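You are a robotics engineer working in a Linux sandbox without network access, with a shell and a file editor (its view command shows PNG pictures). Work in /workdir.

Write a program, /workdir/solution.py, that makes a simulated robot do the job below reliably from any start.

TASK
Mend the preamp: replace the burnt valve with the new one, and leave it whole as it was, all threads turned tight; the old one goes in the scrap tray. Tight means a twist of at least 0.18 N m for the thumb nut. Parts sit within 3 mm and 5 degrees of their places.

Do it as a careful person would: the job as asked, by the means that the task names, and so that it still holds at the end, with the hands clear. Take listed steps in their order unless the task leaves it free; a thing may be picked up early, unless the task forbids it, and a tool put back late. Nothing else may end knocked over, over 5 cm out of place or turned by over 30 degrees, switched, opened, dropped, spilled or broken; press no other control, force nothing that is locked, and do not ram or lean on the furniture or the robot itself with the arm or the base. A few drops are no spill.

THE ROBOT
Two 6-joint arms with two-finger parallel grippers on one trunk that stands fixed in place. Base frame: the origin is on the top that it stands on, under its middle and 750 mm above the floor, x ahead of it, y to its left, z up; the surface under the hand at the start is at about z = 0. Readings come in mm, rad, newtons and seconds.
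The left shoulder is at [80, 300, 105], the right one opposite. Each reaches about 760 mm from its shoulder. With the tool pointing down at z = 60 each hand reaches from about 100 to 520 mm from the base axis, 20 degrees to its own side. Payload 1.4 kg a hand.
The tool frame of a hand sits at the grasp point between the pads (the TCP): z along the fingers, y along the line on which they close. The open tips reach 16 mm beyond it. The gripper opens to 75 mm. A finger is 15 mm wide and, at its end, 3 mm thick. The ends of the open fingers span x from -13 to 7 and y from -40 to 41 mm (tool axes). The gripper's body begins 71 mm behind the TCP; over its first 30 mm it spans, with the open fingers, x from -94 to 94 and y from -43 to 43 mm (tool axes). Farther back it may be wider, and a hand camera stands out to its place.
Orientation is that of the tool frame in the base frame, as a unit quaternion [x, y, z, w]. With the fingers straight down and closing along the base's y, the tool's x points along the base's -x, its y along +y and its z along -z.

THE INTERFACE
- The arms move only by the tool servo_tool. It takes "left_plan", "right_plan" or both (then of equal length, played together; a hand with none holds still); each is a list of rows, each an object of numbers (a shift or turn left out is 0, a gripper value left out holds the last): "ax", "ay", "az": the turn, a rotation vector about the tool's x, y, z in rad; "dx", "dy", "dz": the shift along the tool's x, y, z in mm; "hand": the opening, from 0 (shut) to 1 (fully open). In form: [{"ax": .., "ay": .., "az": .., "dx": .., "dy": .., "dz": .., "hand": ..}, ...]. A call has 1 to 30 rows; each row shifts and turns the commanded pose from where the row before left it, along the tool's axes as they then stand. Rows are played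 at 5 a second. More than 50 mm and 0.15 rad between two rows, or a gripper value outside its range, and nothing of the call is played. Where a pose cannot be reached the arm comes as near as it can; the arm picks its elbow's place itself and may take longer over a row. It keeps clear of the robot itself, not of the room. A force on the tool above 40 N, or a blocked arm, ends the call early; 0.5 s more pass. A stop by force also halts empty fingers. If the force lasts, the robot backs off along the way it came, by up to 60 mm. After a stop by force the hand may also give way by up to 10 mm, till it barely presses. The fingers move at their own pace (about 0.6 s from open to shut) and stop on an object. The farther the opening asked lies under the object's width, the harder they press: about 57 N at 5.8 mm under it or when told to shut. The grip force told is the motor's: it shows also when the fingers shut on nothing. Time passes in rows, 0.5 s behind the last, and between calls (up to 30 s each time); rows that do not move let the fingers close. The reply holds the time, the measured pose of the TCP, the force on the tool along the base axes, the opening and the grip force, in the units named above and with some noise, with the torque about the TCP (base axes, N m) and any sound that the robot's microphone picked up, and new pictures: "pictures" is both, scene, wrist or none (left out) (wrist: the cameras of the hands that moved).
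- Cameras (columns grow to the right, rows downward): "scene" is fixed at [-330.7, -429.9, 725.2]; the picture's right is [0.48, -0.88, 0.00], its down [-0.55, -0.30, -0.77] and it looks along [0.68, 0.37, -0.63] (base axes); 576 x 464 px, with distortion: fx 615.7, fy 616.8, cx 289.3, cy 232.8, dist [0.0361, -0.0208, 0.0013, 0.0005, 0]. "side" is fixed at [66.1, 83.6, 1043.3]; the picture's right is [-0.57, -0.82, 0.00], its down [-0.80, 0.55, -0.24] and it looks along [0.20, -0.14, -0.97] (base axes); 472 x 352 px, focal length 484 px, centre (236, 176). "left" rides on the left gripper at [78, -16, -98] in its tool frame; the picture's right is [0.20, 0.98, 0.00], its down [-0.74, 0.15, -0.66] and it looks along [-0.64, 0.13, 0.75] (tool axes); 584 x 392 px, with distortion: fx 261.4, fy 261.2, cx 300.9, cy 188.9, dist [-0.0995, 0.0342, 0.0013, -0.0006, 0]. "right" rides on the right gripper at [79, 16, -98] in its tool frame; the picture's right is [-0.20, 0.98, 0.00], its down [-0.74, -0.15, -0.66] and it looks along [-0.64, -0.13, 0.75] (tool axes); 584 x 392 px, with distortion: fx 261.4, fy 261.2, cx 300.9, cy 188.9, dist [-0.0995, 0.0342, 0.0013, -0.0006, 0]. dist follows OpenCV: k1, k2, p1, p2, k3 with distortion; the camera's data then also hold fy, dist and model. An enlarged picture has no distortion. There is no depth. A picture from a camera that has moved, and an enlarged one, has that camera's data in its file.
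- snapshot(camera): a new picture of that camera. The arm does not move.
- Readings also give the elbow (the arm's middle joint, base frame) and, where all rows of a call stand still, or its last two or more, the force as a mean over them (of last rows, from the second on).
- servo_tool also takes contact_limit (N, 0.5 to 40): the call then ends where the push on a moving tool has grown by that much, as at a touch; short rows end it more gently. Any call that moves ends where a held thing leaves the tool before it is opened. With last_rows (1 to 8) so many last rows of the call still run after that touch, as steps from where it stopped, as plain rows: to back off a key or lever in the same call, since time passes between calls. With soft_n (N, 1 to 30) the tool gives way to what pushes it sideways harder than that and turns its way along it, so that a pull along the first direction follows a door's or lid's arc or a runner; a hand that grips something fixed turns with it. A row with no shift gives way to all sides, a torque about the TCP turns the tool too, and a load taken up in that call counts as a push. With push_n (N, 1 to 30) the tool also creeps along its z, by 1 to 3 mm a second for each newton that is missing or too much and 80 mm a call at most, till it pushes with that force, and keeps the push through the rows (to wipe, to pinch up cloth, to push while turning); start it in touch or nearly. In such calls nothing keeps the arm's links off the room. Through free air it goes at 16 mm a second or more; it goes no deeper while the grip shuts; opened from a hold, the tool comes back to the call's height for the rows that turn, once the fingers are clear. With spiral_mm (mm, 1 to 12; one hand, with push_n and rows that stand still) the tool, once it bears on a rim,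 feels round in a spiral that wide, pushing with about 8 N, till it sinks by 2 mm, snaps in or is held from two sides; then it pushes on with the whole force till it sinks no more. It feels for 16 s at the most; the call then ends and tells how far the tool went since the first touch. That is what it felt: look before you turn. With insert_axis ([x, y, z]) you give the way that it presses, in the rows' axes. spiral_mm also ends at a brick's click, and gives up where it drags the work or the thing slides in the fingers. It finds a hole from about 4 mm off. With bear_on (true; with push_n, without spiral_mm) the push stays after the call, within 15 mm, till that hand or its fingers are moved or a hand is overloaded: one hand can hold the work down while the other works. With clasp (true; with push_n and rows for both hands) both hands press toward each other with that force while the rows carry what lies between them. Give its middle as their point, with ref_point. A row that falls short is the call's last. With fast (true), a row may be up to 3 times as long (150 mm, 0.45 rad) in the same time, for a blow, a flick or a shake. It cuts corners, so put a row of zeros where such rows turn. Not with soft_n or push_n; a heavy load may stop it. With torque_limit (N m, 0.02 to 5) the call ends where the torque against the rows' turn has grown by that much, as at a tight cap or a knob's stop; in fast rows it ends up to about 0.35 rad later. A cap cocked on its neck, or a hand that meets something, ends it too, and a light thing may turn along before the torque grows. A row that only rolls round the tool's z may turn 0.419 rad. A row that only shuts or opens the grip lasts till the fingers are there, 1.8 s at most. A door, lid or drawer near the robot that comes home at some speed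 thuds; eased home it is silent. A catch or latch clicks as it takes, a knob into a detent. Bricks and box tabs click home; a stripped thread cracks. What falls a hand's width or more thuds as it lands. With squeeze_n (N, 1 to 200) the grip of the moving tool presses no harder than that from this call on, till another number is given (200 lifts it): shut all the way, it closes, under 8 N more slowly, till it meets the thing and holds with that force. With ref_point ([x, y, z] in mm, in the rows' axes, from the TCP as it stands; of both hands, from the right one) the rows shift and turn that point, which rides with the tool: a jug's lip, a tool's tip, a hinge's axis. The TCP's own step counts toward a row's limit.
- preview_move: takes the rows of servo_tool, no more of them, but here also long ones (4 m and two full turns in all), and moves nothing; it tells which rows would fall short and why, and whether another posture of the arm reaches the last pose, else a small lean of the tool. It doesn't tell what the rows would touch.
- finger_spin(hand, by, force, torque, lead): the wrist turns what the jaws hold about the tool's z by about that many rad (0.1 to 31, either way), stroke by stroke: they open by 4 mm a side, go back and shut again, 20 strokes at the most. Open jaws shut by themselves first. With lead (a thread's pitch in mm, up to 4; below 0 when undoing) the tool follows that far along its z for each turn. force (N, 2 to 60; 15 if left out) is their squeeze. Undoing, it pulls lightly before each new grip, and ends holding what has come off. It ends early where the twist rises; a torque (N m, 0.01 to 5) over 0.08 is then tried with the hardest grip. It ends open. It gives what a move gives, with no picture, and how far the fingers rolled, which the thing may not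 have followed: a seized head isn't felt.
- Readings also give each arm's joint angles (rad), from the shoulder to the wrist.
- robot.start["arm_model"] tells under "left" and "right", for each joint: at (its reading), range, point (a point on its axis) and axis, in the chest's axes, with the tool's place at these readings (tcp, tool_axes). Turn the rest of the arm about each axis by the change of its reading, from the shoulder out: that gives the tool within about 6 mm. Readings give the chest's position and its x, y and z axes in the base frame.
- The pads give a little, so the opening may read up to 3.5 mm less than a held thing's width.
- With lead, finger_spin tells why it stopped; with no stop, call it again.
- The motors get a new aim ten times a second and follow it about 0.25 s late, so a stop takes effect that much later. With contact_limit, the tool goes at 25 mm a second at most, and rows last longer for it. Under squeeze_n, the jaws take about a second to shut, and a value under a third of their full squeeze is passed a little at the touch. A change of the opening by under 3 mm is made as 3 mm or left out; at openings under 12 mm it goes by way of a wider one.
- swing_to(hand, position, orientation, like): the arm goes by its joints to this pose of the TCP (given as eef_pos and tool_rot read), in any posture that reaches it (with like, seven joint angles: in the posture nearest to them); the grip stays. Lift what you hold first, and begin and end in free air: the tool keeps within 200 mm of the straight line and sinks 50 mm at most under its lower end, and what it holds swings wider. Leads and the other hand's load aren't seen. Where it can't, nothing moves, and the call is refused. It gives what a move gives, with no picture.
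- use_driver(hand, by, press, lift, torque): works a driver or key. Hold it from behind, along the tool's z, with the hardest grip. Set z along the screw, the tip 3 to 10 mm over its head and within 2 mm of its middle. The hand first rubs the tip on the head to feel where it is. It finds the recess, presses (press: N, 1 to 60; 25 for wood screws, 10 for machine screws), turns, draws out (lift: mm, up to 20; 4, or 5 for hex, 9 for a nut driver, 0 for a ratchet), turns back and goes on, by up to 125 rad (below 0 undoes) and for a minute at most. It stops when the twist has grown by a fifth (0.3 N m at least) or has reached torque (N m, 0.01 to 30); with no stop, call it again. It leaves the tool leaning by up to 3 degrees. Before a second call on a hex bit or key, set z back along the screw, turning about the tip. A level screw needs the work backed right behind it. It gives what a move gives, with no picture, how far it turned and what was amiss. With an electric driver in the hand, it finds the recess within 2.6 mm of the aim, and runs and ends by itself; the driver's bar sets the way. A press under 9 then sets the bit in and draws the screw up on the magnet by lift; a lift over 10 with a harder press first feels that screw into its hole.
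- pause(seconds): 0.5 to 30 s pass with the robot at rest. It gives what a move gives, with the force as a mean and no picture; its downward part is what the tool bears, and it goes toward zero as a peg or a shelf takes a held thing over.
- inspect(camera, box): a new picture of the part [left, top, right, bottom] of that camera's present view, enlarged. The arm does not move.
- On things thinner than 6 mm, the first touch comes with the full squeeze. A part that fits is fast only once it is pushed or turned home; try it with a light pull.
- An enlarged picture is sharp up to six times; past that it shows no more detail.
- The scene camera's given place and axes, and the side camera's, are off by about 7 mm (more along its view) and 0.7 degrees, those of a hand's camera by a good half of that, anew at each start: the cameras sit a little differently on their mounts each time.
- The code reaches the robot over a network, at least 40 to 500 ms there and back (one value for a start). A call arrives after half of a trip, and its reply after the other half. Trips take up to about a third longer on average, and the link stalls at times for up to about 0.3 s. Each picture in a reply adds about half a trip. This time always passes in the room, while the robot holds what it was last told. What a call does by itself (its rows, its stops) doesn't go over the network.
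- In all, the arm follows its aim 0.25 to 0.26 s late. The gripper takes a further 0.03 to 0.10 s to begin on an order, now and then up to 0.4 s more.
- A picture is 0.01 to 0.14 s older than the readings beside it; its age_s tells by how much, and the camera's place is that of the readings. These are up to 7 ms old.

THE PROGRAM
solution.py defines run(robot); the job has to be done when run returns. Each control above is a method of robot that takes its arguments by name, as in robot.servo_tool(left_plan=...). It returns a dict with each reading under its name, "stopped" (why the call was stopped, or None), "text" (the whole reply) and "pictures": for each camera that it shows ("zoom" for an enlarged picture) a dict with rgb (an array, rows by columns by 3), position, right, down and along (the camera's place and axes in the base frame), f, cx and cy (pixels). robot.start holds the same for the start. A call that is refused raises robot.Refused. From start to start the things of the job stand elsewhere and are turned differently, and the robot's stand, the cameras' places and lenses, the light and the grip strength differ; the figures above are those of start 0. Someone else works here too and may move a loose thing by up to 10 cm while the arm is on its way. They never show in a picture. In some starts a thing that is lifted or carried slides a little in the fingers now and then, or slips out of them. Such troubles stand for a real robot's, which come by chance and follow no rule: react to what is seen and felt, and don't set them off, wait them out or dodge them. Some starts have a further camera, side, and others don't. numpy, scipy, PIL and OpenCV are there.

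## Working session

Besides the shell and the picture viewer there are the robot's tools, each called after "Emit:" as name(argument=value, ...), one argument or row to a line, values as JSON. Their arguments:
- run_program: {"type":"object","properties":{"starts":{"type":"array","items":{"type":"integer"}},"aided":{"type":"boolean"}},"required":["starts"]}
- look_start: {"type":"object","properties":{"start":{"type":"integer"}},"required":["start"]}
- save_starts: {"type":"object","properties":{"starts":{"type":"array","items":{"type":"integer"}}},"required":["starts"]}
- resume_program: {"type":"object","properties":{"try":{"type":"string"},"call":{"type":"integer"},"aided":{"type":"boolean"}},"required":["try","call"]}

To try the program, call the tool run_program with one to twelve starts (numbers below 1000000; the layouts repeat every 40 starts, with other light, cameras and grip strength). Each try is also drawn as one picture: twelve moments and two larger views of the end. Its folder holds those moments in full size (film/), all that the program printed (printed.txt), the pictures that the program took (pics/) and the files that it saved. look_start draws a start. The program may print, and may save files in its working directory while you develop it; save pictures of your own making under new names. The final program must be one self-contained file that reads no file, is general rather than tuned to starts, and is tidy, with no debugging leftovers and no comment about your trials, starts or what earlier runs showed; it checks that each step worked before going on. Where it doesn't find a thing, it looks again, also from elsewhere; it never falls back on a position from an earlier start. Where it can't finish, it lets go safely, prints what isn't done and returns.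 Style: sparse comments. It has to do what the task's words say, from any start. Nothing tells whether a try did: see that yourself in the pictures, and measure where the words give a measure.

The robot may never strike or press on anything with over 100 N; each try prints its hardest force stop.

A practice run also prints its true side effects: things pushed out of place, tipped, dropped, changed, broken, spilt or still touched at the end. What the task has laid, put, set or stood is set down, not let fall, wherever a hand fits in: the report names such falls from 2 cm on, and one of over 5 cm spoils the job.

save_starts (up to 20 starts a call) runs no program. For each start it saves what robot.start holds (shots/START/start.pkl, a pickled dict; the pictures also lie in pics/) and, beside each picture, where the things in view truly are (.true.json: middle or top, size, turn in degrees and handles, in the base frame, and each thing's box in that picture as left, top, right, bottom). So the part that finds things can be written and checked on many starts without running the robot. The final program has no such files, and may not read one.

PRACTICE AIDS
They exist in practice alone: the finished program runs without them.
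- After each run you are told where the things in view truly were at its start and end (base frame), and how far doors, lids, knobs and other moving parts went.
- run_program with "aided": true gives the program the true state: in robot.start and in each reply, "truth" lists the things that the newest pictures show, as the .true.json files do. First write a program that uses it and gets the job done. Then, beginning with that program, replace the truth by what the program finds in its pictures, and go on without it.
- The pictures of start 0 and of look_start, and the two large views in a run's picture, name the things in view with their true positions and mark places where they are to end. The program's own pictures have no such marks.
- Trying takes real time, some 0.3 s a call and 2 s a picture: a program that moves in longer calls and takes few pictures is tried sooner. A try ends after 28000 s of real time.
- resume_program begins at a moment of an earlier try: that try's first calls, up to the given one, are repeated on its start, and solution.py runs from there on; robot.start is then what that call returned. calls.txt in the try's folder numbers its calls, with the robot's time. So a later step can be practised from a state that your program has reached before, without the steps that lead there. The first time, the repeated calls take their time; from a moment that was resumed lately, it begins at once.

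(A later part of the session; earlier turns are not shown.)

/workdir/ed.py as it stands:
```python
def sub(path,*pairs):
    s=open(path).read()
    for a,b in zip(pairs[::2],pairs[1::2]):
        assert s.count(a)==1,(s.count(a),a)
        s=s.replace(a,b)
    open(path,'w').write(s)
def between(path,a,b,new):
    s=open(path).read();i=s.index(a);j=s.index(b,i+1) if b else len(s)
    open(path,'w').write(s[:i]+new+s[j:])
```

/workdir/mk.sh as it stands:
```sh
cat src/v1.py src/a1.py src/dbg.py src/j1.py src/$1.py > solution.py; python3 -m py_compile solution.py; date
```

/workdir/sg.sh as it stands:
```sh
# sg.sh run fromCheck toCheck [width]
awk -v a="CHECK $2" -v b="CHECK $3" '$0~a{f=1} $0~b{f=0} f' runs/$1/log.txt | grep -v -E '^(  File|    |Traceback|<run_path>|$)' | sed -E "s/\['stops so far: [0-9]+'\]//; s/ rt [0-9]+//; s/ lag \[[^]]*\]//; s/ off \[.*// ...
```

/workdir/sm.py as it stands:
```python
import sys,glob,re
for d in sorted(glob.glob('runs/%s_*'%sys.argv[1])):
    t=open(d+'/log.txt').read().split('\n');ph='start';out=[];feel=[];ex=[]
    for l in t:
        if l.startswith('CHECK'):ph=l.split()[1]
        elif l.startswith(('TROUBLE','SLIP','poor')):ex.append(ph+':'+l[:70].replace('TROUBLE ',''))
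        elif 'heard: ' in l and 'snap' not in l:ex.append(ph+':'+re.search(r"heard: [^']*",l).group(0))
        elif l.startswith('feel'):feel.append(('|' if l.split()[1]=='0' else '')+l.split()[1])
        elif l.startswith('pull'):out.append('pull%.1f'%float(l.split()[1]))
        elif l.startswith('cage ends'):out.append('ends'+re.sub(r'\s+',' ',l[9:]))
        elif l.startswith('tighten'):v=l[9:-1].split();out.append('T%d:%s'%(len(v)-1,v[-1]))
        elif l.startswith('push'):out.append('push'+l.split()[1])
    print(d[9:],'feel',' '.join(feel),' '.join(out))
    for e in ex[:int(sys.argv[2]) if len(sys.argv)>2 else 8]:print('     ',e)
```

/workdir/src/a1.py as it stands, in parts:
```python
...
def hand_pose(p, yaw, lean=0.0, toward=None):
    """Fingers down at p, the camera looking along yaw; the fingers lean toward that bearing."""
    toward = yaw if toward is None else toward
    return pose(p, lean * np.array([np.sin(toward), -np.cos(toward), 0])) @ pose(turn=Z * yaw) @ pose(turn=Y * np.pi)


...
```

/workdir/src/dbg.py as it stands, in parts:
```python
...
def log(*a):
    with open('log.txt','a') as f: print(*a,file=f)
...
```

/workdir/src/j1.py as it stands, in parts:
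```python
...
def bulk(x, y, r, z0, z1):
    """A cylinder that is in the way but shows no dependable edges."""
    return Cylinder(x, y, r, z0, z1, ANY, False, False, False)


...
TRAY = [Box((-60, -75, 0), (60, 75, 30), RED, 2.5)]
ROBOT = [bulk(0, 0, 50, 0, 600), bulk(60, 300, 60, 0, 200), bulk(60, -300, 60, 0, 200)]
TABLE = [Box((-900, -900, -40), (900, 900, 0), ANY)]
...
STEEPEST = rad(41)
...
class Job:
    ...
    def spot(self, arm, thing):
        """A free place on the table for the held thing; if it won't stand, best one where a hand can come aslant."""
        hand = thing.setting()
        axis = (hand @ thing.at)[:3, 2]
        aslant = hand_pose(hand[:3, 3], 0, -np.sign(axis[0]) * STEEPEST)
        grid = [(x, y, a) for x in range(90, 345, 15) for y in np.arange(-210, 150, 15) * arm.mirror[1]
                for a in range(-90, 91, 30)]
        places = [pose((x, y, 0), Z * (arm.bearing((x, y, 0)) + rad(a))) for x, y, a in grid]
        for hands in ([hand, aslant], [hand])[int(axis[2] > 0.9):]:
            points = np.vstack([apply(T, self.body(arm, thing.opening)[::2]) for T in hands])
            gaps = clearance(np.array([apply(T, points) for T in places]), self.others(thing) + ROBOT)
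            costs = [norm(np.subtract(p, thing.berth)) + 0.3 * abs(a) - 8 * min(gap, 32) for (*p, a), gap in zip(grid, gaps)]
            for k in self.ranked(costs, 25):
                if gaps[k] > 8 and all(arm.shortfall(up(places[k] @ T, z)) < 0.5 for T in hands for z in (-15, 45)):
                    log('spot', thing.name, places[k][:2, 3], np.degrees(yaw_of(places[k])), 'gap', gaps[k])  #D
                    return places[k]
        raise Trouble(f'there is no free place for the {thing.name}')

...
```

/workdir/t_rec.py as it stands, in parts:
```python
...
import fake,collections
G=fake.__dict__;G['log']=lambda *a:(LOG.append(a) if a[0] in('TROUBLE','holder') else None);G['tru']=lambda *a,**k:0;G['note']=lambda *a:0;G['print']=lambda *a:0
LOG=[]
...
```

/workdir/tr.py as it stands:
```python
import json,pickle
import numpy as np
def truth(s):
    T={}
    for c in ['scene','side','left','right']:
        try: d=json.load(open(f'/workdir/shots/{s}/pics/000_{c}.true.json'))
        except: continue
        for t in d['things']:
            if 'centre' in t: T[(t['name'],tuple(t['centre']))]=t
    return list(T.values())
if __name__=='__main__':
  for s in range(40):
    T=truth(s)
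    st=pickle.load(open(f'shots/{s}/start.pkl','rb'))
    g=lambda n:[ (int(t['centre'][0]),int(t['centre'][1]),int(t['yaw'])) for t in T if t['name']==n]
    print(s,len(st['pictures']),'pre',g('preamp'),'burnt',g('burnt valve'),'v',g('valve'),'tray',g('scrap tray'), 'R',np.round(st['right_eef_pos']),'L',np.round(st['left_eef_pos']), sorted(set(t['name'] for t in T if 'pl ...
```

```bash
cd /workdir && python3 sm.py 029 12; cat src/v1.py
```

```text
start100 feel |0 |0 |0 2 3.5 |0 pushTrue ends [0.64 0.44] pull-0.1 T4:0.5 pull0.4 T5:0.35
      open:heard: pop
      laid:poor 0.44 33
      laid:Trouble('the valve holder is not where it was')
      caged:Trouble('the thumb nut does not come between the fingers')
      tight1:Trouble('the thumb nut is not where it was')
start103 feel |0 |0 |0 |0 2 pushTrue ends [0.29 0.01] pull0.5 T7:0.35 pull0.4 T7:0.37
      nut1:poor 0.45 191
      nut1:Trouble('the preamp is not where it was')
      cage:poor 0.69 79
      open:heard: pop
      laid:poor 0.24 27
      laid:Trouble('the valve holder is not where it was')
      plugged:poor 0.48 31
      caged:poor 0.19 45
      caged:poor 0.70 117
      tight1:Trouble('the thumb nut is not where it was')
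start108 feel |0 2 |0 |0 |0 pushTrue ends [-0.24 -0.51] pull0.7 T10:0.35 pull0.2 T8:0.43
      open:heard: pop
      open:poor 0.45 40
      plugged:poor 0.24 33
      caged:Trouble('the thumb nut is not where it was')
      tight1:Trouble('the right arm is stopped on its way')
      tight1:Trouble('the right arm is stopped on its way')
      tight1:Trouble('the hand cannot get at the thumb nut')
start113 feel |0 |0 |0 2 |0 2 pushTrue ends [0.67 0.59] pull0.3 T4:0.39 pull0.3 T9:0.42
      cage:poor 0.32 53
      open:heard: pop
      plugged:poor 0.44 31
      caged:poor 0.42 81
      tight1:Trouble('the right arm is stopped on its way')
      tight1:Trouble('the right arm is stopped on its way')
      tight1:Trouble('the right arm is stopped on its way')
      tight1:Trouble('the right arm is stopped on its way')
      tight1:Trouble('the right arm is stopped on its way')
      tight1:Trouble('the thumb nut is not where it was')
start115 feel |0 |0 |0 2 |0 2 pushTrue ends [0.27 0.49] pull1.3 T9:0.54 pull0.8 T4:0.37
      open:heard: pop
      open:poor 0.70 74
      laid:poor 0.19 21
      caged:Trouble('the thumb nut is not where it was')
      tight1:Trouble('the thumb nut is not where it was')
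start118 feel |0 |0 |0 2 |0 2 pushTrue ends [0.42 0.61] pull-0.2 T5:0.4 pull0.5 T8:0.42
      cage:poor 0.05 11
      open:heard: pop
      open:poor 0.22 25
      laid:poor 0.16 18
      laid:Trouble('the valve holder is not where it was')
      plugged:poor 0.41 58
      caged:poor 0.21 50
      caged:Trouble('the preamp is not where it was')
      tight1:Trouble('the hand cannot get at the thumb nut')
from contextlib import suppress

import cv2
import numpy as np
from scipy.ndimage import gaussian_filter1d
from scipy.optimize import least_squares
from scipy.spatial.transform import Rotation

rad = np.radians
X, Y, Z = np.eye(3)


# ---------------------------------------------------------------- poses

def pose(p=(0, 0, 0), turn=(0, 0, 0)):
    T = np.eye(4)
    T[:3, :3] = cv2.Rodrigues(np.array(turn, float))[0]
    T[:3, 3] = p
    return T


def inv(T):
    out = np.eye(4)
    out[:3, :3] = T[:3, :3].T
    out[:3, 3] = -T[:3, :3].T @ T[:3, 3]
    return out


def apply(T, P):
    return np.asarray(P, float) @ T[:3, :3].T + T[:3, 3]


def turn_of(T):
    return Rotation.from_matrix(T[:3, :3]).as_rotvec()


def yaw_of(T):
    return np.arctan2(T[1, 0], T[0, 0])


def wrap(a, period=2 * np.pi):
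    return (a + period / 2) % period - period / 2


def unit(v):
    return v / np.maximum(np.linalg.norm(v, axis=-1, keepdims=True), 1e-9)


def norm(v):
    return float(np.linalg.norm(v))


def frame(axes, p):
    T = np.eye(4)
    T[:3, :3] = Rotation.from_matrix(np.column_stack(axes)).as_matrix()
    T[:3, 3] = p
    return T


# ---------------------------------------------------------------- pictures

class Picture:
    def __init__(self, data):
        self.rgb = data['rgb'].astype(np.float32)
        self.size = np.array(self.rgb.shape[1::-1])
        self.f = np.array([data['f'], data.get('fy', data['f'])])
        self.c = np.array([data['cx'], data['cy']]) - 0.5
        self.dist = np.array(data.get('dist', np.zeros(5)), float)
        self.stated = frame([data['right'], data['down'], data['along']], data['position'])
        self.hidden = np.zeros(self.rgb.shape[:2], np.uint8)

    def project(self, P):
        z = np.maximum(P[..., 2], 1.0)
        x, y = np.clip(P[..., 0] / z, -3, 3), np.clip(P[..., 1] / z, -3, 3)
        k1, k2, p1, p2 = self.dist[:4]
        r = x * x + y * y
        k = 1 + k1 * r + k2 * r * r
        u = x * k + 2 * p1 * x * y + p2 * (r + 2 * x * x)
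        v = y * k + p1 * (r + 2 * y * y) + 2 * p2 * x * y
        return np.stack([u, v], -1) * self.f + self.c

    def rays(self, uv):
        K = np.array([[self.f[0], 0, self.c[0]], [0, self.f[1], self.c[1]], [0, 0, 1]])
        xy = cv2.undistortPoints(np.array(uv, float).reshape(-1, 1, 2), K, self.dist).reshape(-1, 2)
        return np.column_stack([xy, np.ones(len(xy))])

    def shows(self, uv, border=2):
        inside = ((uv >= border) & (uv <= self.size - 1 - border)).all(-1)
        ij = np.clip(np.rint(uv), 0, self.size - 1).astype(int)
        return inside & (self.hidden[ij[..., 1], ij[..., 0]] == 0)

    def sample(self, uv, image=None):
        image = self.rgb if image is None else image
        flat = uv.reshape(-1, 2).astype(np.float32)
        padded = np.pad(flat, ((0, -len(flat) % 256 or 256), (0, 0))).reshape(-1, 256, 2)
        out = cv2.remap(image, padded, None, cv2.INTER_LINEAR, borderMode=cv2.BORDER_REPLICATE)
        return out.reshape(-1, *image.shape[2:])[:len(flat)].reshape(*uv.shape[:-1], *image.shape[2:])

    def hide(self, P, margin=3):
        hull = cv2.convexHull(np.rint(self.project(P)).astype(np.int32))
        cv2.fillConvexPoly(self.hidden, hull, 1)
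        cv2.polylines(self.hidden, [hull], True, 1, 2 * margin)


# ---------------------------------------------------------------- outlines
# An outline is an array with a row for each edge point: the point, the edge's direction,
# a point on its inner side, and the colour by which that side exceeds the other (zero: any).

ANY = (0, 0, 0)
DARK = (-0.4, -0.4, -0.2)
LIGHT = (0.7, 0.2, 0.1)
BRASS = (0.85, 0, -1.0)
WOOD = (0.9, 0.1, -0.6)
RED = (0.9, -0.9, 0)


def edge(P, D, inner, colour):
    return np.hstack(np.broadcast_arrays(P, D, np.array(inner, float), np.array(colour, float)))


def line(a, b, inner, colour, step=4.0, n=None):
    a, b = np.array(a, float), np.array(b, float)
    n = n or max(2, int(norm(b - a) / step))
    return edge(a + (b - a) * ((np.arange(n) + 0.5) / n)[:, None], unit(b - a), inner, colour)


class Box:
    def __init__(self, low, high, colour, r=0.0, creases=False, brim=False, foot=True):
        self.low, self.high = np.array(low, float), np.array(high, float)
        self.colour, self.r, self.creases, self.brim, self.foot = colour, r, creases, brim, foot

    def outline(self, eye):
        mid, half = (self.low + self.high) / 2, (self.high - self.low) / 2 - self.r
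        parts = []
        for k in range(3):
            i, j = (k + 1) % 3, (k + 2) % 3
            for si, sj in ((1, 1), (1, -1), (-1, 1), (-1, -1)):
                ni, nj, along = si * np.eye(3)[i], sj * np.eye(3)[j], np.eye(3)[k]
                if not self.foot and (ni + nj)[2] < 0:
                    continue
                core = mid + ni * half[i] + nj * half[j]
                a, b = (eye - core) @ ni, (eye - core) @ nj
                both = min(a, b) > max(self.r, 0.12 * max(a, b))
                if (a > self.r) != (b > self.r):
                    side, inner, colour = ni * abs(b) + nj * abs(a), mid, self.colour
                elif both and self.creases:
                    side, inner, colour = ni + nj, mid, ANY
                elif both and self.brim and (ni + nj)[2] > 0:
                    side, inner, colour = ni + nj - 0.65 * Z, mid + Z * (half[2] + self.r), LIGHT
                else:
                    continue
                core, reach = core + self.r * unit(side), along * (half[k] - 1)
                parts.append(line(core - reach, core + reach, inner, colour))
        return np.vstack(parts) if parts else np.zeros((0, 12))

    def span(self, P, V):
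        V = np.where(np.abs(V) < 1e-9, 1e-9, V)
        a, b = (self.low + 0.2 - P) / V, (self.high - 0.2 - P) / V
        return np.minimum(a, b).max(-1), np.maximum(a, b).min(-1)

    def gap(self, P):
        out = np.maximum(self.low - P, P - self.high)
        return np.linalg.norm(np.maximum(out, 0), axis=-1) + np.minimum(out.max(-1), 0)

    def points(self):
        sides = [np.linspace(a, b, int((b - a) / 30) + 2) for a, b in zip(self.low, self.high)]
        return np.stack(np.meshgrid(*sides), -1).reshape(-1, 3)


class Cylinder:
    def __init__(self, x, y, r, z0, z1, colour, top=True, foot=True, sides=True):
        self.at, self.r, self.z0, self.z1 = np.array([x, y, 0.0]), r, z0, z1
        self.colour, self.top, self.foot, self.sides = colour, top, foot, sides

    def outline(self, eye):
        to_eye = (eye - self.at)[:2]
        facing = np.arctan2(to_eye[1], to_eye[0])
        limb = np.arccos(min(1.0, self.r / max(norm(to_eye), 1e-6)))
        mid = self.at + Z * (self.z0 + self.z1) / 2
        a = np.linspace(-np.pi, np.pi, max(12, int(self.r * 3)), endpoint=False)
        out = np.column_stack([np.cos(a), np.sin(a), 0 * a])
        ring, tangent = self.at + self.r * out, np.cross(Z, out)
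        near = np.abs(wrap(a - facing)) < limb
        parts = [np.zeros((0, 12))]
        for z, wanted, seen in ((self.z1, self.top, eye[2] > self.z1), (self.z0, self.foot, eye[2] < self.z0)):
            if wanted:
                rim = near != seen
                parts.append(edge(ring[rim] + Z * z, tangent[rim], mid, self.colour))
                if seen:
                    parts.append(edge(ring[near] + Z * z, tangent[near], mid, ANY))
        if self.sides and limb > 0.5:
            for b in (facing - limb, facing + limb):
                p = self.at + self.r * np.array([np.cos(b), np.sin(b), 0])
                parts.append(line(p + Z * self.z0, p + Z * self.z1, mid, self.colour, 2.5))
        return np.vstack(parts)

    def span(self, P, V):
        p, v = (P - self.at)[..., :2], V[..., :2]
        a = np.maximum((v * v).sum(-1), 1e-12)
        b = (p * v).sum(-1) / a
        disc = b * b - ((p * p).sum(-1) - (self.r - 0.2) ** 2) / a
        root = np.sqrt(np.maximum(disc, 0))
        vz = np.where(np.abs(V[..., 2]) < 1e-9, 1e-9, V[..., 2])
        lo, hi = (self.z0 + 0.2 - P[..., 2]) / vz, (self.z1 - 0.2 - P[..., 2]) / vz
        return np.maximum(-b - root, np.minimum(lo, hi)), np.minimum(-b + root, np.maximum(lo, hi))

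    def gap(self, P):
        out = np.stack([np.linalg.norm((P - self.at)[..., :2], axis=-1) - self.r,
                        np.maximum(self.z0 - P[..., 2], P[..., 2] - self.z1)], -1)
        return np.linalg.norm(np.maximum(out, 0), axis=-1) + np.minimum(out.max(-1), 0)

    def points(self):
        return np.array([self.at + (self.r * np.cos(a), self.r * np.sin(a), z)
                         for a in np.arange(12) * np.pi / 6 for z in (self.z0, self.z1)])


class Dome:
    """The upper half of a ball round the point at height z."""

    def __init__(self, z, r, colour):
        self.at, self.r, self.colour = Z * z, r, colour

    def outline(self, eye):
        sight, near = unit(eye - self.at), self.r / norm(eye - self.at)
        across = unit(np.cross(sight, Z + 1e-6 * X))
        a = np.linspace(-np.pi, np.pi, int(self.r * 3), endpoint=False)[:, None]
        out = np.cos(a) * across + np.sin(a) * np.cross(sight, across)
        P = self.at + self.r * (near * sight + np.sqrt(max(0, 1 - near ** 2)) * out)
        return edge(P, np.cross(sight, out), self.at, self.colour)[P[:, 2] > self.at[2]]

    def span(self, P, V):
        return Cylinder(0, 0, 0.8 * self.r, self.at[2], self.at[2] + 0.6 * self.r, ANY).span(P, V)


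class Placed:
    def __init__(self, solid, T):
        self.solid, self.T, self.back = solid, T, inv(T)

    def outline(self, eye):
        rows = self.solid.outline(apply(self.back, eye))
        return np.hstack([apply(self.T, rows[:, :3]), rows[:, 3:6] @ self.back[:3, :3],
                          apply(self.T, rows[:, 6:9]), rows[:, 9:]])

    def span(self, P, V):
        return self.solid.span(apply(self.back, P), V @ self.T[:3, :3])

    def gap(self, P):
        return self.solid.gap(apply(self.back, P))


def clearance(P, solids):
    return np.min([solid.gap(P).min(-1) for solid in solids], axis=0)


def blocked(P, eye, solids):
    V = eye - P
    out = np.zeros(P.shape[:-1], bool)
    for solid in solids:
        enter, leave = solid.span(P, V)
        out |= (enter < leave) & (leave > 0.004) & (enter < 1)
    return out


def shape(solids, screens=()):
    """The outline of these solids as a function of the eye's place."""
    def outline(eye):
        parts = []
        for solid in solids:
            rows = solid.outline(eye)
            others = [s for s in list(solids) + list(screens) if s is not solid]
            parts.append(rows[~blocked(rows[:, :3], eye, others)])
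        return np.vstack(parts)
    return outline


def drawn(pic, rows, T):
    """The pixels of an outline's points and its outward normals there."""
    P = apply(T, rows[:, :3])
    uv = pic.project(P)
    along = unit(pic.project(P + 0.5 * rows[:, 3:6] @ T[:3, :3].T) - uv)
    normal = along[:, ::-1] * (1, -1)
    inward = pic.project(P + 0.5 * unit(apply(T, rows[:, 6:9]) - P)) - uv
    return uv, normal * -np.sign((inward * normal).sum(1) + 1e-12)[:, None]


def in_picture(pic, rows, T):
    uv, normal = drawn(pic, rows, T)
    keep = (apply(T, rows[:, :3])[:, 2] > 15) & pic.shows(uv)
    return rows[keep], uv[keep], normal[keep]


def response(slope, colour):
    signed = -(slope * colour).sum(-1)
    return np.where((colour != 0).any(-1), signed, np.linalg.norm(slope, axis=-1) * 0.58)


def seek_edges(pic, rows, uv, normal, reach):
    """For each edge point, how far along its normal the picture has that edge, and how clearly."""
    s = np.arange(-reach - 3, reach + 3.01, 0.5)
    across = normal[:, ::-1] * (1, -1)
    grid = uv[:, None] + normal[:, None] * s[:, None]
    profile = sum(pic.sample(grid + k * across[:, None]) for k in (-1.2, 0, 1.2)) / 3
    slope = 2 * gaussian_filter1d(profile, 1.6, axis=1, order=1)
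    strength = response(slope, rows[:, None, 9:])
    peak = (strength >= np.roll(strength, 1, 1)) & (strength > np.roll(strength, -1, 1)) & (np.abs(s) <= reach)
    merit = np.where(peak, np.sqrt(np.maximum(strength, 0)) * np.exp(-0.6 * (s / reach) ** 2), 0)
    k, i = np.clip(merit.argmax(1), 1, len(s) - 2), np.arange(len(uv))
    a, b, c = strength[i, k - 1], strength[i, k], strength[i, k + 1]
    offset = s[k] + 0.25 * np.clip((a - c) / np.minimum(a - 2 * b + c, -1e-6), -1, 1)
    return offset, np.where(merit[i, k] > 0, np.clip((b - 1.5) / 6, 0, 1), 0)


class Fit:
    def __init__(self, T, share, count, nearby=None):
        self.T, self.share, self.count, self.nearby = T, share, count, nearby


def fit(pic, outline, T0, mm, deg, pivot=np.eye(4), reaches=(8, 6, 4, 3, 2, 2), start=None):
    """Pose of a thing in the camera's frame. It is expected within mm and deg (in the pivot's frame) of T0."""
    stiff = 1 / np.r_[np.broadcast_to(mm, 3), np.broadcast_to(rad(deg), 3)] ** 2
    base, back = T0 @ pivot, inv(pivot)
    place = lambda x: base @ pose(x[:3], x[3:]) @ back
    moved = inv(base) @ (T0 if start is None else start) @ pivot
    x = np.r_[moved[:3, 3], turn_of(moved)]
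    steps = np.diag([0.05] * 3 + [5e-4] * 3)
    for reach in reaches:
        T = place(x)
        rows, uv, normal = in_picture(pic, outline(inv(T)[:3, 3]), T)
        if len(rows) < 8:
            return Fit(T, 0.0, 0)
        miss, weight = seek_edges(pic, rows, uv, normal, reach)
        J = np.column_stack([((pic.project(apply(place(x + d), rows[:, :3])) - uv) * normal).sum(1) / d.sum()
                             for d in steps])
        dx = np.zeros(6)
        for width in np.geomspace(reach, max(0.4, reach / 5), 6):
            w = weight / (1 + ((miss - J @ dx) / width) ** 2) ** 2
            dx = np.linalg.solve(J.T @ (J * w[:, None]) + np.diag(stiff), J.T @ (w * miss) - stiff * x)
        x = x + dx
    slack = np.maximum(1.0, 0.35 * pic.f[0] / apply(T, rows[:, :3])[:, 2])
    good = (weight > 0.15) & (np.abs(miss - J @ dx) < slack)
    per_pixel = np.linalg.cholesky(np.linalg.inv(J.T @ J / len(J) + 9 * np.diag(stiff)))
    return Fit(place(x), good.mean(), int(good.sum()), lambda pixels: place(x + per_pixel @ pixels))


def shifted(pic, outline, T, reach, best=3):
    """Turns of the view, up to reach pixels, that lay the outline on the picture's edges."""
    rows, uv, normal = in_picture(pic, outline(inv(T)[:3, 3]), T)
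    if len(rows) < 8:
        return [T]
    pick = slice(None, None, len(rows) // 250 + 1)
    rows, uv, normal = rows[pick], uv[pick], normal[pick]
    soft = cv2.GaussianBlur(np.sqrt(pic.rgb), (0, 0), 1.6)
    s = np.arange(-reach, reach + 1, 2.0)
    grid = np.stack(np.meshgrid(s, s), -1)[:, :, None] + uv
    slope = pic.sample(grid + 1.5 * normal, soft) - pic.sample(grid - 1.5 * normal, soft)
    score = (np.clip(response(slope, rows[:, 9:]), -0.5, 1.2) * pic.shows(grid)).mean(-1).astype(np.float32)
    peaks = np.argwhere(score == cv2.dilate(score, np.ones((5, 5))))
    peaks = sorted(peaks, key=lambda ij: -score[tuple(ij)])[:best]
    centre = uv.mean(0)
    out = []
    for i, j in peaks:
        a, b = unit(pic.rays([centre, centre + (s[j], s[i])]))
        out.append(pose(turn=np.cross(a, b)) @ T)
    return out


def match(pic, outline, T0, mm, deg, reach=12, pivot=np.eye(4)):
    """The best fit from several starts; while it is poor, from yet more starts round it."""
    refine = lambda T: fit(pic, outline, T0, mm, deg, pivot, start=T)
    best = max(map(refine, [T0] + shifted(pic, outline, T0, reach, 2 + reach // 20)), key=lambda f: f.count)
    for pixels in np.random.default_rng(0).normal(0, 4, (40, 6)):
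        if best.count and best.share < 0.85:
            best = max(best, refine(best.nearby(pixels)), key=lambda f: f.count)
    return best


def search(pic, camera, outline, poses, tiles, step=6.0):
    """These poses shifted over a level square, that many tiles of 15 steps wide; the likeliest first."""
    soft = cv2.GaussianBlur(np.sqrt(pic.rgb), (0, 0), 2.7)
    square = lambda n, pitch: np.stack(np.meshgrid(*[(np.arange(n) - (n - 1) / 2) * pitch] * 2, 0), -1).reshape(-1, 3)
    view, shifts, found = inv(camera), square(15, step), []
    for T in (pose(tile) @ T for tile in square(tiles, 15 * step) for T in poses):
        rows = outline(apply(inv(T), camera[:3, 3]))
        rows = rows[::len(rows) // 70 + 1]
        normal = drawn(pic, rows, view @ T)[1] * 4.2
        uv = pic.project(apply(view, apply(T, rows[:, :3]) + shifts[:, None]))
        slope = pic.sample(uv + normal, soft) - pic.sample(uv - normal, soft)
        clear = np.clip(response(slope, rows[:, 9:]) * np.where(rows[:, 9:].any(1), 1, 0.4), -1, 2)
        shown = pic.shows(uv)
        score = (clear * shown).sum(1) / (0.7 * shown.sum(1) + 0.3 * len(rows) + 1e-6)
        found += [(score[k], pose(shifts[k]) @ T) for k in np.argsort(-score)[:8]]
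    return [T for _, T in sorted(found, key=lambda f: -f[0])]


def distinct(poses, count, differ):
    out = []
    for T in poses:
        if all(differ(T, U) for U in out):
            out.append(T)
        if len(out) == count:
            break
    return out
```

```bash
cd /workdir && sh sg.sh 029_start113 tight1 tight0 250 | grep -v TRUTH | head -42; grep -h "out of reach" runs/029_start108/log.txt | cut -c1-330; python3 - <<'E'
import json,numpy as np,re
for s in (108,113):
    ns=[int(l.split()[0]) for l in open(f'/workdir/runs/029_start{s}/log.txt') if 'out of reach' in l]
    for l in open(f'/workdir/runs/029_start{s}/calls.jsonl'):
        d=json.loads(l)
        if d['n'] in ns: print(s,d['n'],np.degrees(d['q']).round(1),np.degrees(d['aim']).round(1))
E
```

```text
CHECK tight1 call 351
MOVED thumb nut [-15.05 -53.52 0. ] -14.504544719098318
choose 7 [5.1]
travel right [ 104.89 -175.84 55.56] height 146 gap 16
 352 right=26 t 756.0 [ 102.4 -176.3 68.5] F [-0.5 0.1 0.2] T [-0.01 0.01 -0.01] w 44.5 0.1 ["right hand out of reach, approached as far as the arm can: row 26 (row 26: the arm would meet the robot's body; short by 13.0 mm and 0.0 rad)"]
TROUBLE Trouble('the right arm is stopped on its way')
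 353 right=1 t 757.0 [ 127.9 -177.1 79. ] F [-1.4 0.5 -0.9] T [ 0.04 0. -0.03] w 44.5 0.0 
 354 right=1 squee=200 t 758.2 [ 128.5 -176.8 79.2] F [ 0.3 0.4 -0.7] T [ 0. 0.03 -0.01] w 62.4 0.0 
 355 right=10 t 761.0 [ 129.2 -177.4 154.3] F [-1.4 0.6 -0.5] T [-0.01 -0.03 -0.02] w 62.4 0.1 
choose 8 [5.1]
travel right [ 104.89 -175.84 55.56] height 146 gap 16
 357 right=24 t 767.8 [ 106. -176.6 77.1] F [-0.7 0.2 0.4] T [-0.03 -0.02 0. ] w 44.5 0.1 ["right hand out of reach, approached as far as the arm can: row 24 (row 24: the arm would meet the robot's body; short by 20.0 mm and 0.0 rad)"]
TROUBLE Trouble('the right arm is stopped on its way')
 358 right=1 t 768.9 [ 131.4 -176.7 87.5] F [-0.2 -1.1 -0.9] T [-0.01 -0.01 0.01] w 44.5 0.1 
 359 right=1 squee=200 t 770.1 [ 131.9 -176.4 87.5] F [-0.4 -1.1 -1.6] T [ 0. -0.01 0. ] w 62.4 0.1 
 360 right=9 t 772.7 [ 131.7 -175.3 152.8] F [ 1.2 -0.2 -1.1] T [0.09 0. 0.01] w 62.4 0.1 
choose 7 [5.1]
travel right [ 104.89 -175.84 55.56] height 146 gap 15
 362 right=24 t 779.4 [ 105.8 -176.2 76.2] F [-1.1 -0.5 -0.3] T [ 0. 0.01 -0.01] w 44.5 0.1 ["right hand out of reach, approached as far as the arm can: row 24 (row 24: the arm would meet the robot's body; short by 17.0 mm and 0.0 rad)"]
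TROUBLE Trouble('the right arm is stopped on its way')
 363 right=1 t 780.5 [ 131.7 -178. 87.6] F [-0.8 -0.5 -1. ] T [ 0.01 -0.02 0.01] w 44.5 0.0 
 364 right=1 squee=200 t 781.6 [ 132.3 -178.1 87.4] F [-0.4 -0.6 -0.7] T [ 0.06 -0.04 -0.01] w 62.4 0.0 
 365 right=9 t 784.3 [ 131.9 -177.3 152.8] F [-1. -0.7 -0.3] T [ 0.01 -0.04 -0.01] w 62.4 0.0 
choose 8 [5.1]
travel right [ 104.89 -175.84 55.56] height 146 gap 16
 367 right=24 t 791.2 [ 103.2 -174.7 77.2] F [-0.4 0. 0.5] T [ 0.01 -0.02 -0.03] w 44.5 0.1 ["right hand out of reach, approached as far as the arm can: row 24 (row 24: the arm would meet the robot's body; short by 16.0 mm and 0.0 rad)"]
TROUBLE Trouble('the right arm is stopped on its way')
 368 right=1 t 792.3 [ 127.8 -176.2 88.1] F [-0.4 -1. -1.4] T [ 0.01 -0.04 -0.02] w 44.5 0.0 
 369 right=1 squee=200 t 793.5 [ 128. -175.8 88.1] F [ 0.4 -0.5 -1. ] T [-0.01 -0.01 0.04] w 62.4 0.1 
 370 right=9 t 796.2 [ 129.6 -175.2 152. ] F [ 0.8 0.1 -1. ] T [0.05 0.01 0.02] w 62.4 0.0 
choose 12 [10.6]
choose 7 [0.]
travel right [ 107.24 -175.42 55.56] height 136 gap 15
 372 right=23 t 803.2 [ 105.8 -176.2 73.2] F [ 0.5 -1.1 -0.6] T [ 0.02 0.06 -0.01] w 44.5 0.1 ["right hand out of reach, approached as far as the arm can: row 23 (row 23: the arm would meet the robot's body; short by 15.0 mm and 0.0 rad)"]
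TROUBLE Trouble('the right arm is stopped on its way')
 373 right=1 t 804.4 [ 130.6 -176.7 84.9] F [-1.3 -0.2 -1.1] T [ 0.04 -0.07 -0.05] w 44.5 0.0 
 374 right=1 squee=200 t 805.6 [ 130.4 -176.4 84.5] F [-0.5 0.5 -0.7] T [ 0.01 0. -0.01] w 62.4 0.0 
 375 right=9 t 808.3 [ 130.1 -176. 151.2] F [ 0.7 -0.2 -0.7] T [ 0.01 -0.03 0.02] w 62.4 0.0 
choose 32 [0.]
travel right [ 105.7 -173.59 55.56] height 126 gap 14
 377 right=15 t 813.5 [ 104.9 -171.4 56.6] F [0.3 1. 0.1] T [ 0. 0.01 -0.02] w 44.5 0.1 
miss 2.5
  343 right=19 t 703.4 rt 969 [ 127.  -213.2   73.7] F [-0.2  0.   0.5] T [0.01 0.01 0.03] w 44.2 0.1 lag [ 0.   3.4  2.3 -5.1 -0.9  1.1]  ["right hand out of reach, approached as far as the arm can: row 19 (row 19: the arm would meet the robot's body; short by 19.0 mm and 0.0 rad)"]
  348 right=17 t 713.8 rt 981 [ 124.8 -210.9   73.9] F [1.7 0.4 0.4] T [-0.02  0.    0.03] w 44.2 0.0 lag [-0.3  3.6  2.7 -5.1 -0.3  0.3]  ["right hand out of reach, approached as far as the arm can: row 17 (row 17: the arm would meet the robot's body; short by 16.0 mm and 0.0 rad)"]
108 343 [ 78.    9.8 126.2  83.8 102.8 -18.1] [ 78.   13.2 128.5  78.8 101.9 -17. ]
108 348 [ 78.3   9.7 125.8  83.9 102.3 -17.3] [ 78.   13.2 128.5  78.8 101.9 -17. ]
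113 352 [ 56.7 -25.5 137.   68.8  88.8  47.9] [ 56.1 -24.2 140.1  64.9  88.7  48.1]
113 357 [ 83.8 -26.1 135.3  70.7  89.1 -45.4] [ 84.3 -24.2 140.1  65.   88.9 -45.1]
113 362 [ 56.1 -25.8 135.3  70.4  89.3  48. ] [ 56.1 -24.2 140.1  64.9  88.7  48.1]
113 367 [ 84.9 -25.9 135.1  70.5  89.1 -44.4] [ 84.3 -24.2 140.1  65.   88.8 -45.1]
113 372 [ 45.   -8.7 130.7  74.6  78.1  34.7] [ 45.   -6.1 133.9  69.7  78.4  34.9]
```

```bash
cd /workdir && cat fake.py | head -60; sh mk.sh e7; (timeout 500 python3 t_rec.py nut 0 40 | tail -8) & (timeout 500 python3 t_rec.py new 0 30 | tail -8); wait
```

```text
"""kinematic stand-in: perfect arm, blank pictures; for catching slips of the pen"""
import pickle,sys,os
from tr import truth
FK='/tmp/fk%d'%(os.getpid()%7);os.makedirs(FK,exist_ok=True)
src=open('/workdir/solution.py').read();os.chdir(FK)
for f in os.listdir('.'):os.remove(f)
exec(src.replace('- low > 5','- low > 500'))
class Fake:
    class Refused(Exception):pass
    def __init__(s,n): s.start=pickle.load(open(f'/workdir/shots/{n}/start.pkl','rb'));s.n=n
    def snapshot(s,camera,box=None): return dict(pictures={camera:s.start['pictures'][camera]})
    inspect=snapshot
CMD={};ROWS=[0];JOB=[None]
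def _call(self,name,**o):
    T=CMD.setdefault(id(self),self.forward(self.q));q=self.q;off=self.offset;self.offset=0*off
    rows=o.get(self.side+'_plan',[]);assert name!='servo_tool' or 0<len(rows)<=30;ROWS[0]+=len(rows)+3
    for r in rows:
        g=lambda ks:np.array([r.get(k,0) for k in ks]);d,a=g(('dx','dy','dz')),g(('ax','ay','az'));p=3 if o.get('fast') else 1
        assert norm(d)<=50*p and norm(a)<=.15*p,(d,a)
        T=T@pose(d,a)
        if 'hand' in r:self.readings[self.side+'_width']=max(r['hand']*75,55 if norm((JOB[0].cage.T@pose(Z*46)-self.tool)[:2,3])<15 else 26)
    if rows:q=self.aim.copy()
    self.offset=off;CMD[id(self)]=T;qq=self.read('joint angles');qq[self.used]=q;self.readings[self.side+'_joint angles']=qq
    self.readings[self.side+'_ft_torque']=[0,0,3]
    return dict(stopped='torque' if 'torque_limit' in o and not o.get('fast') else None,text='click')
Arm.call=_call;Arm.led=lambda s,p:p
match=lambda pic,o,T0,*a,**k:(o(inv(T0)[:3,3]),Fit(T0,1.,99))[1]
Arm.calibrate=lambda *a:0
Job.seek=Job.seek_round=Round.coloured=lambda *a:True
_stripe=stripe;stripe=lambda *a:(_stripe(*a),np.eye(4))[1]
def _survey(job):
    JOB[0]=job;T=truth(job.right.robot.n)
    for th,name,alt in((job.preamp,'preamp',0),(job.tray,'scrap tray',(300,-380)),(job.holder,'valve holder',(290,190))):
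        t=[t for t in T if t['name']==name];th.at=pose(t[0]['centre'][:2]+[0],Z*rad(t[0]['yaw'])) if t else pose((*alt,0),-Z*1.57)
    job.right.move(hand_pose((200,-200,168),rad(20)));job.burnt=int(os.environ.get('B',0))
    print('--',job.right.robot.n,job.preamp.T[:2,3],np.degrees(yaw_of(job.preamp.T)))
Job.survey=_survey
if __name__=='__main__':
    SHOW=os.environ.get('SHOW','spot,choose').split(',')
    log=lambda *a:print(*a) if a[0] in SHOW or str(a[0]).startswith('Trace') else None
    for n in map(int,sys.argv[1:]):
        t=time.time();ROWS[0]=0;run(Fake(n));print('cpu %.0f s, robot %.0f s'%(time.time()-t,ROWS[0]/5))
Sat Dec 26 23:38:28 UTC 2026
15 [125. 207.  15.] in pre [-303. -240.   15.] tilt 94 dir 84 [] STUCK the hand cannot get at the new valve {'the hand cannot get at the new valve'}
17 [ 357. -143.   15.] in pre [-64. 104.  15.] tilt 94 dir 133 [] STUCK the hand cannot get at the new valve {'the hand cannot get at the new valve'}
[(('STUCK', 0), 2), (('ok', 1), 9), (('ok', 2), 17), (('ok', 3), 2)]
13 [191.   2.   5.] in pre [-129. -108.    5.] tilt 180 dir 148 ['r180', 'r90', 'r0', 'r0', 'r0', 'r0'] STUCK the thumb nut cannot be taken the right way set()
20 [  81. -228.   12.] in pre [ 125. -174.   12.] tilt 37 dir -4 [] STUCK the hand cannot get at the thumb nut {'the hand cannot get at the thumb nut'}
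22 [ 120. -232.    5.] in pre [  47. -157.    5.] tilt 180 dir -124 [] STUCK the hand cannot get at the thumb nut {'the hand cannot get at the thumb nut'}
24 [ 160. -139.    5.] in pre [  5. -87.   5.] tilt 180 dir 64 ['r90', 'r0', 'r0', 'r0', 'r0', 'r0'] STUCK the thumb nut cannot be taken the right way set()
25 [  60. -191.   13.] in pre [  64. -207.   13.] tilt 90 dir 133 [] STUCK the hand cannot get at the thumb nut {'the hand cannot get at the thumb nut'}
31 [ 151. -254.   13.] in pre [  78. -131.   13.] tilt 90 dir -56 [] STUCK the hand cannot get at the thumb nut {'the hand cannot get at the thumb nut'}
38 [135. -29.  12.] in pre [-115.  -89.   12.] tilt 37 dir -131 [] STUCK the hand cannot get at the thumb nut {'the hand cannot get at the thumb nut'}
[(('STUCK', 0), 5), (('STUCK', 6), 3), (('ok', 0), 10), (('ok', 1), 6), (('ok', 2), 12), (('ok', 3), 4)]
```

```bash
cd /workdir && sed -e "s/if a\[0\] in('TROUBLE','holder') else None/if a[0] in('TROUBLE','holder') else sys.stdout.write(' '.join(map(str,a))+'\\\\n') if a[0] in ('spot','choose') else None/" t_rec.py > t_rec2.py && python3 t_rec2.py nut 13 14 | cut -c1-150; python3 t_rec2.py nut 24 25 | cut -c1-150
```

```text
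choose 6 [0.]
spot thumb nut [195. 120.] -17.81888891452278 gap 31.484796431764295
choose 3 [0.]
spot thumb nut [195. 120.] -17.81888891452278 gap 30.712729318268146
choose 8 [0.]
spot thumb nut [ 120. -195.] 90.25511870305779 gap 18.67792684428359
choose 7 [14.9]
choose 54 [0.]
spot thumb nut [ 120. -195.] 90.25511870305779 gap 18.920053356571568
choose 7 [16.4]
choose 54 [0.]
spot thumb nut [ 120. -195.] 90.25511870305779 gap 18.92005335657001
choose 7 [16.4]
choose 54 [0.]
spot thumb nut [ 120. -195.] 90.25511870305779 gap 18.92005335657008
13 [191.   2.   5.] in pre [-129. -108.    5.] tilt 180 dir 148 ['r180', 'r90', 'r0', 'r0', 'r0', 'r0'] STUCK the thumb nut cannot be taken the right 
[(('STUCK', 6), 1)]
choose 18 [9.6]
spot thumb nut [195. 105.] -18.426464330238122 gap 32.58431340164827
choose 8 [0.]
spot thumb nut [ 105. -195.] 96.84086032669505 gap 21.923531793554076
choose 7 [22.5]
choose 54 [0.]
spot thumb nut [ 105. -195.] 96.84086032669505 gap 21.924962893849752
choose 7 [24.]
choose 54 [0.]
spot thumb nut [ 105. -195.] 96.84086032669505 gap 21.924962893847123
choose 7 [24.]
choose 54 [0.]
spot thumb nut [ 105. -195.] 96.84086032669505 gap 21.92496289384709
choose 7 [24.]
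choose 54 [0.]
spot thumb nut [ 105. -195.] 96.84086032669505 gap 21.924962893847304
24 [ 160. -139.    5.] in pre [  5. -87.   5.] tilt 180 dir 64 ['r90', 'r0', 'r0', 'r0', 'r0', 'r0'] STUCK the thumb nut cannot be taken the right way
[(('STUCK', 6), 1)]
```

```bash
cd /workdir && cat > edit12.py <<'E'
from ed import *
J='src/j1.py';A='src/a1.py'
sub(J,"bulk(60, 300, 60, 0, 200), bulk(60, -300, 60, 0, 200)","bulk(60, 300, 75, 0, 200), bulk(60, -300, 75, 0, 200)")
sub(J,'''"""A free place on the table for the held thing; if it won't stand, best one where a hand can come aslant."""''',
 '''"""A free place on the table for the held thing, best one where the hand can come for it again."""''')
sub(J,"aslant = hand_pose(hand[:3, 3], 0, -np.sign(axis[0]) * STEEPEST)","again = hand_pose(hand[:3, 3], 0, -np.sign(axis[0]) * STEEPEST * (axis[2] < 0.9))")
sub(J,"for hands in ([hand, aslant], [hand])[int(axis[2] > 0.9):]:","for hands in ([hand, again], [hand]) if isinstance(thing, Round) else [[hand]]:")
E
python3 edit12.py; sh mk.sh e7; (timeout 500 python3 t_rec.py nut 0 60 | tail -12) & (timeout 500 python3 t_rec.py new 0 30 | tail -8; python3 t_rec.py old 0 20 | tail); wait
```

```text
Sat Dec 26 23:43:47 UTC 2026
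1 [165. 246.  15.] in pre [-390. -119.   15.] tilt 94 dir 42 [] STUCK the hand cannot get at the new valve {'the hand cannot get at the new valve'}
9 [ 138. -217.   15.] in pre [  70. -162.   15.] tilt 94 dir -60 [] STUCK the hand cannot get at the new valve {'the hand cannot get at the new valve'}
10 [159. 215.  15.] in pre [-416.   24.   15.] tilt 94 dir 82 [] STUCK the hand cannot get at the new valve {'the hand cannot get at the new valve'}
15 [125. 207.  15.] in pre [-303. -240.   15.] tilt 94 dir 84 [] STUCK the hand cannot get at the new valve {'the hand cannot get at the new valve'}
17 [ 357. -143.   15.] in pre [-64. 104.  15.] tilt 94 dir 133 [] STUCK the hand cannot get at the new valve {'the hand cannot get at the new valve'}
[(('STUCK', 0), 5), (('ok', 1), 8), (('ok', 2), 16), (('ok', 3), 1)]
2 [ 193. -331.   15.] in pre [197. -87.  15.] tilt 94 dir 33 [] STUCK the hand cannot get at the valve {'the hand cannot get at the valve'}
3 [ 144. -355.   15.] in pre [201. -60.  15.] tilt 94 dir -150 [] STUCK the hand cannot get at the valve {'the hand cannot get at the valve'}
6 [ 159. -274.   15.] in pre [ 127. -146.   15.] tilt 94 dir 115 [] STUCK the hand cannot get at the valve {'the hand cannot get at the valve'}
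7 [ 165. -205.   15.] in pre [  30. -146.   15.] tilt 94 dir 13 [] STUCK the hand cannot get at the valve {'the hand cannot get at the valve'}
12 [ 139. -366.   15.] in pre [245. -76.  15.] tilt 94 dir 28 [] STUCK the hand cannot get at the valve {'the hand cannot get at the valve'}
16 [ 175. -266.   15.] in pre [ 141. -112.   15.] tilt 94 dir -138 [] STUCK the hand cannot get at the valve {'the hand cannot get at the valve'}
[(('STUCK', 0), 6), (('ok', 1), 12), (('ok', 2), 2)]
20 [ 244. -110.   49.] in pre [-27. -42.  49.] tilt 90 dir 107 [] STUCK the hand cannot get at the thumb nut {'the hand cannot get at the thumb nut'}
22 [ 120. -232.    5.] in pre [  47. -157.    5.] tilt 180 dir -124 [] STUCK the hand cannot get at the thumb nut {'the hand cannot get at the thumb nut'}
25 [  60. -191.   13.] in pre [  64. -207.   13.] tilt 90 dir 133 [] STUCK the hand cannot get at the thumb nut {'the hand cannot get at the thumb nut'}
26 [ 130. -238.    5.] in pre [ 115. -157.    5.] tilt 180 dir -103 [] STUCK the hand cannot get at the thumb nut {'the hand cannot get at the thumb nut'}
31 [ 151. -254.   13.] in pre [  78. -131.   13.] tilt 90 dir -56 [] STUCK the hand cannot get at the thumb nut {'the hand cannot get at the thumb nut'}
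38 [135. -29.  12.] in pre [-115.  -89.   12.] tilt 37 dir -131 [] STUCK the hand cannot get at the thumb nut {'the hand cannot get at the thumb nut'}
45 [ 96. -35.  13.] in pre [-128. -124.   13.] tilt 90 dir 16 [] STUCK the hand cannot get at the thumb nut {'the hand cannot get at the thumb nut'}
47 [274.  29.  12.] in pre [-171.   17.   12.] tilt 37 dir 70 [] STUCK the hand cannot get at the thumb nut {'the hand cannot get at the thumb nut'}
48 [319. -71.  41.] in pre [-81.  47.  41.] tilt 180 dir -169 ['r180', 'r90', 'r37', 'r0'] ok set()
53 [ 249. -202.   46.] in pre [ 63. -20.  46.] tilt 0 dir 0 [] STUCK the hand cannot get at the thumb nut {'the hand cannot get at the thumb nut'}
54 [ 216. -235.   12.] in pre [ 72. -92.  12.] tilt 37 dir -152 [] STUCK the hand cannot get at the thumb nut {'the hand cannot get at the thumb nut'}
[(('STUCK', 0), 10), (('ok', 0), 14), (('ok', 1), 8), (('ok', 2), 22), (('ok', 3), 5), (('ok', 4), 1)]
```

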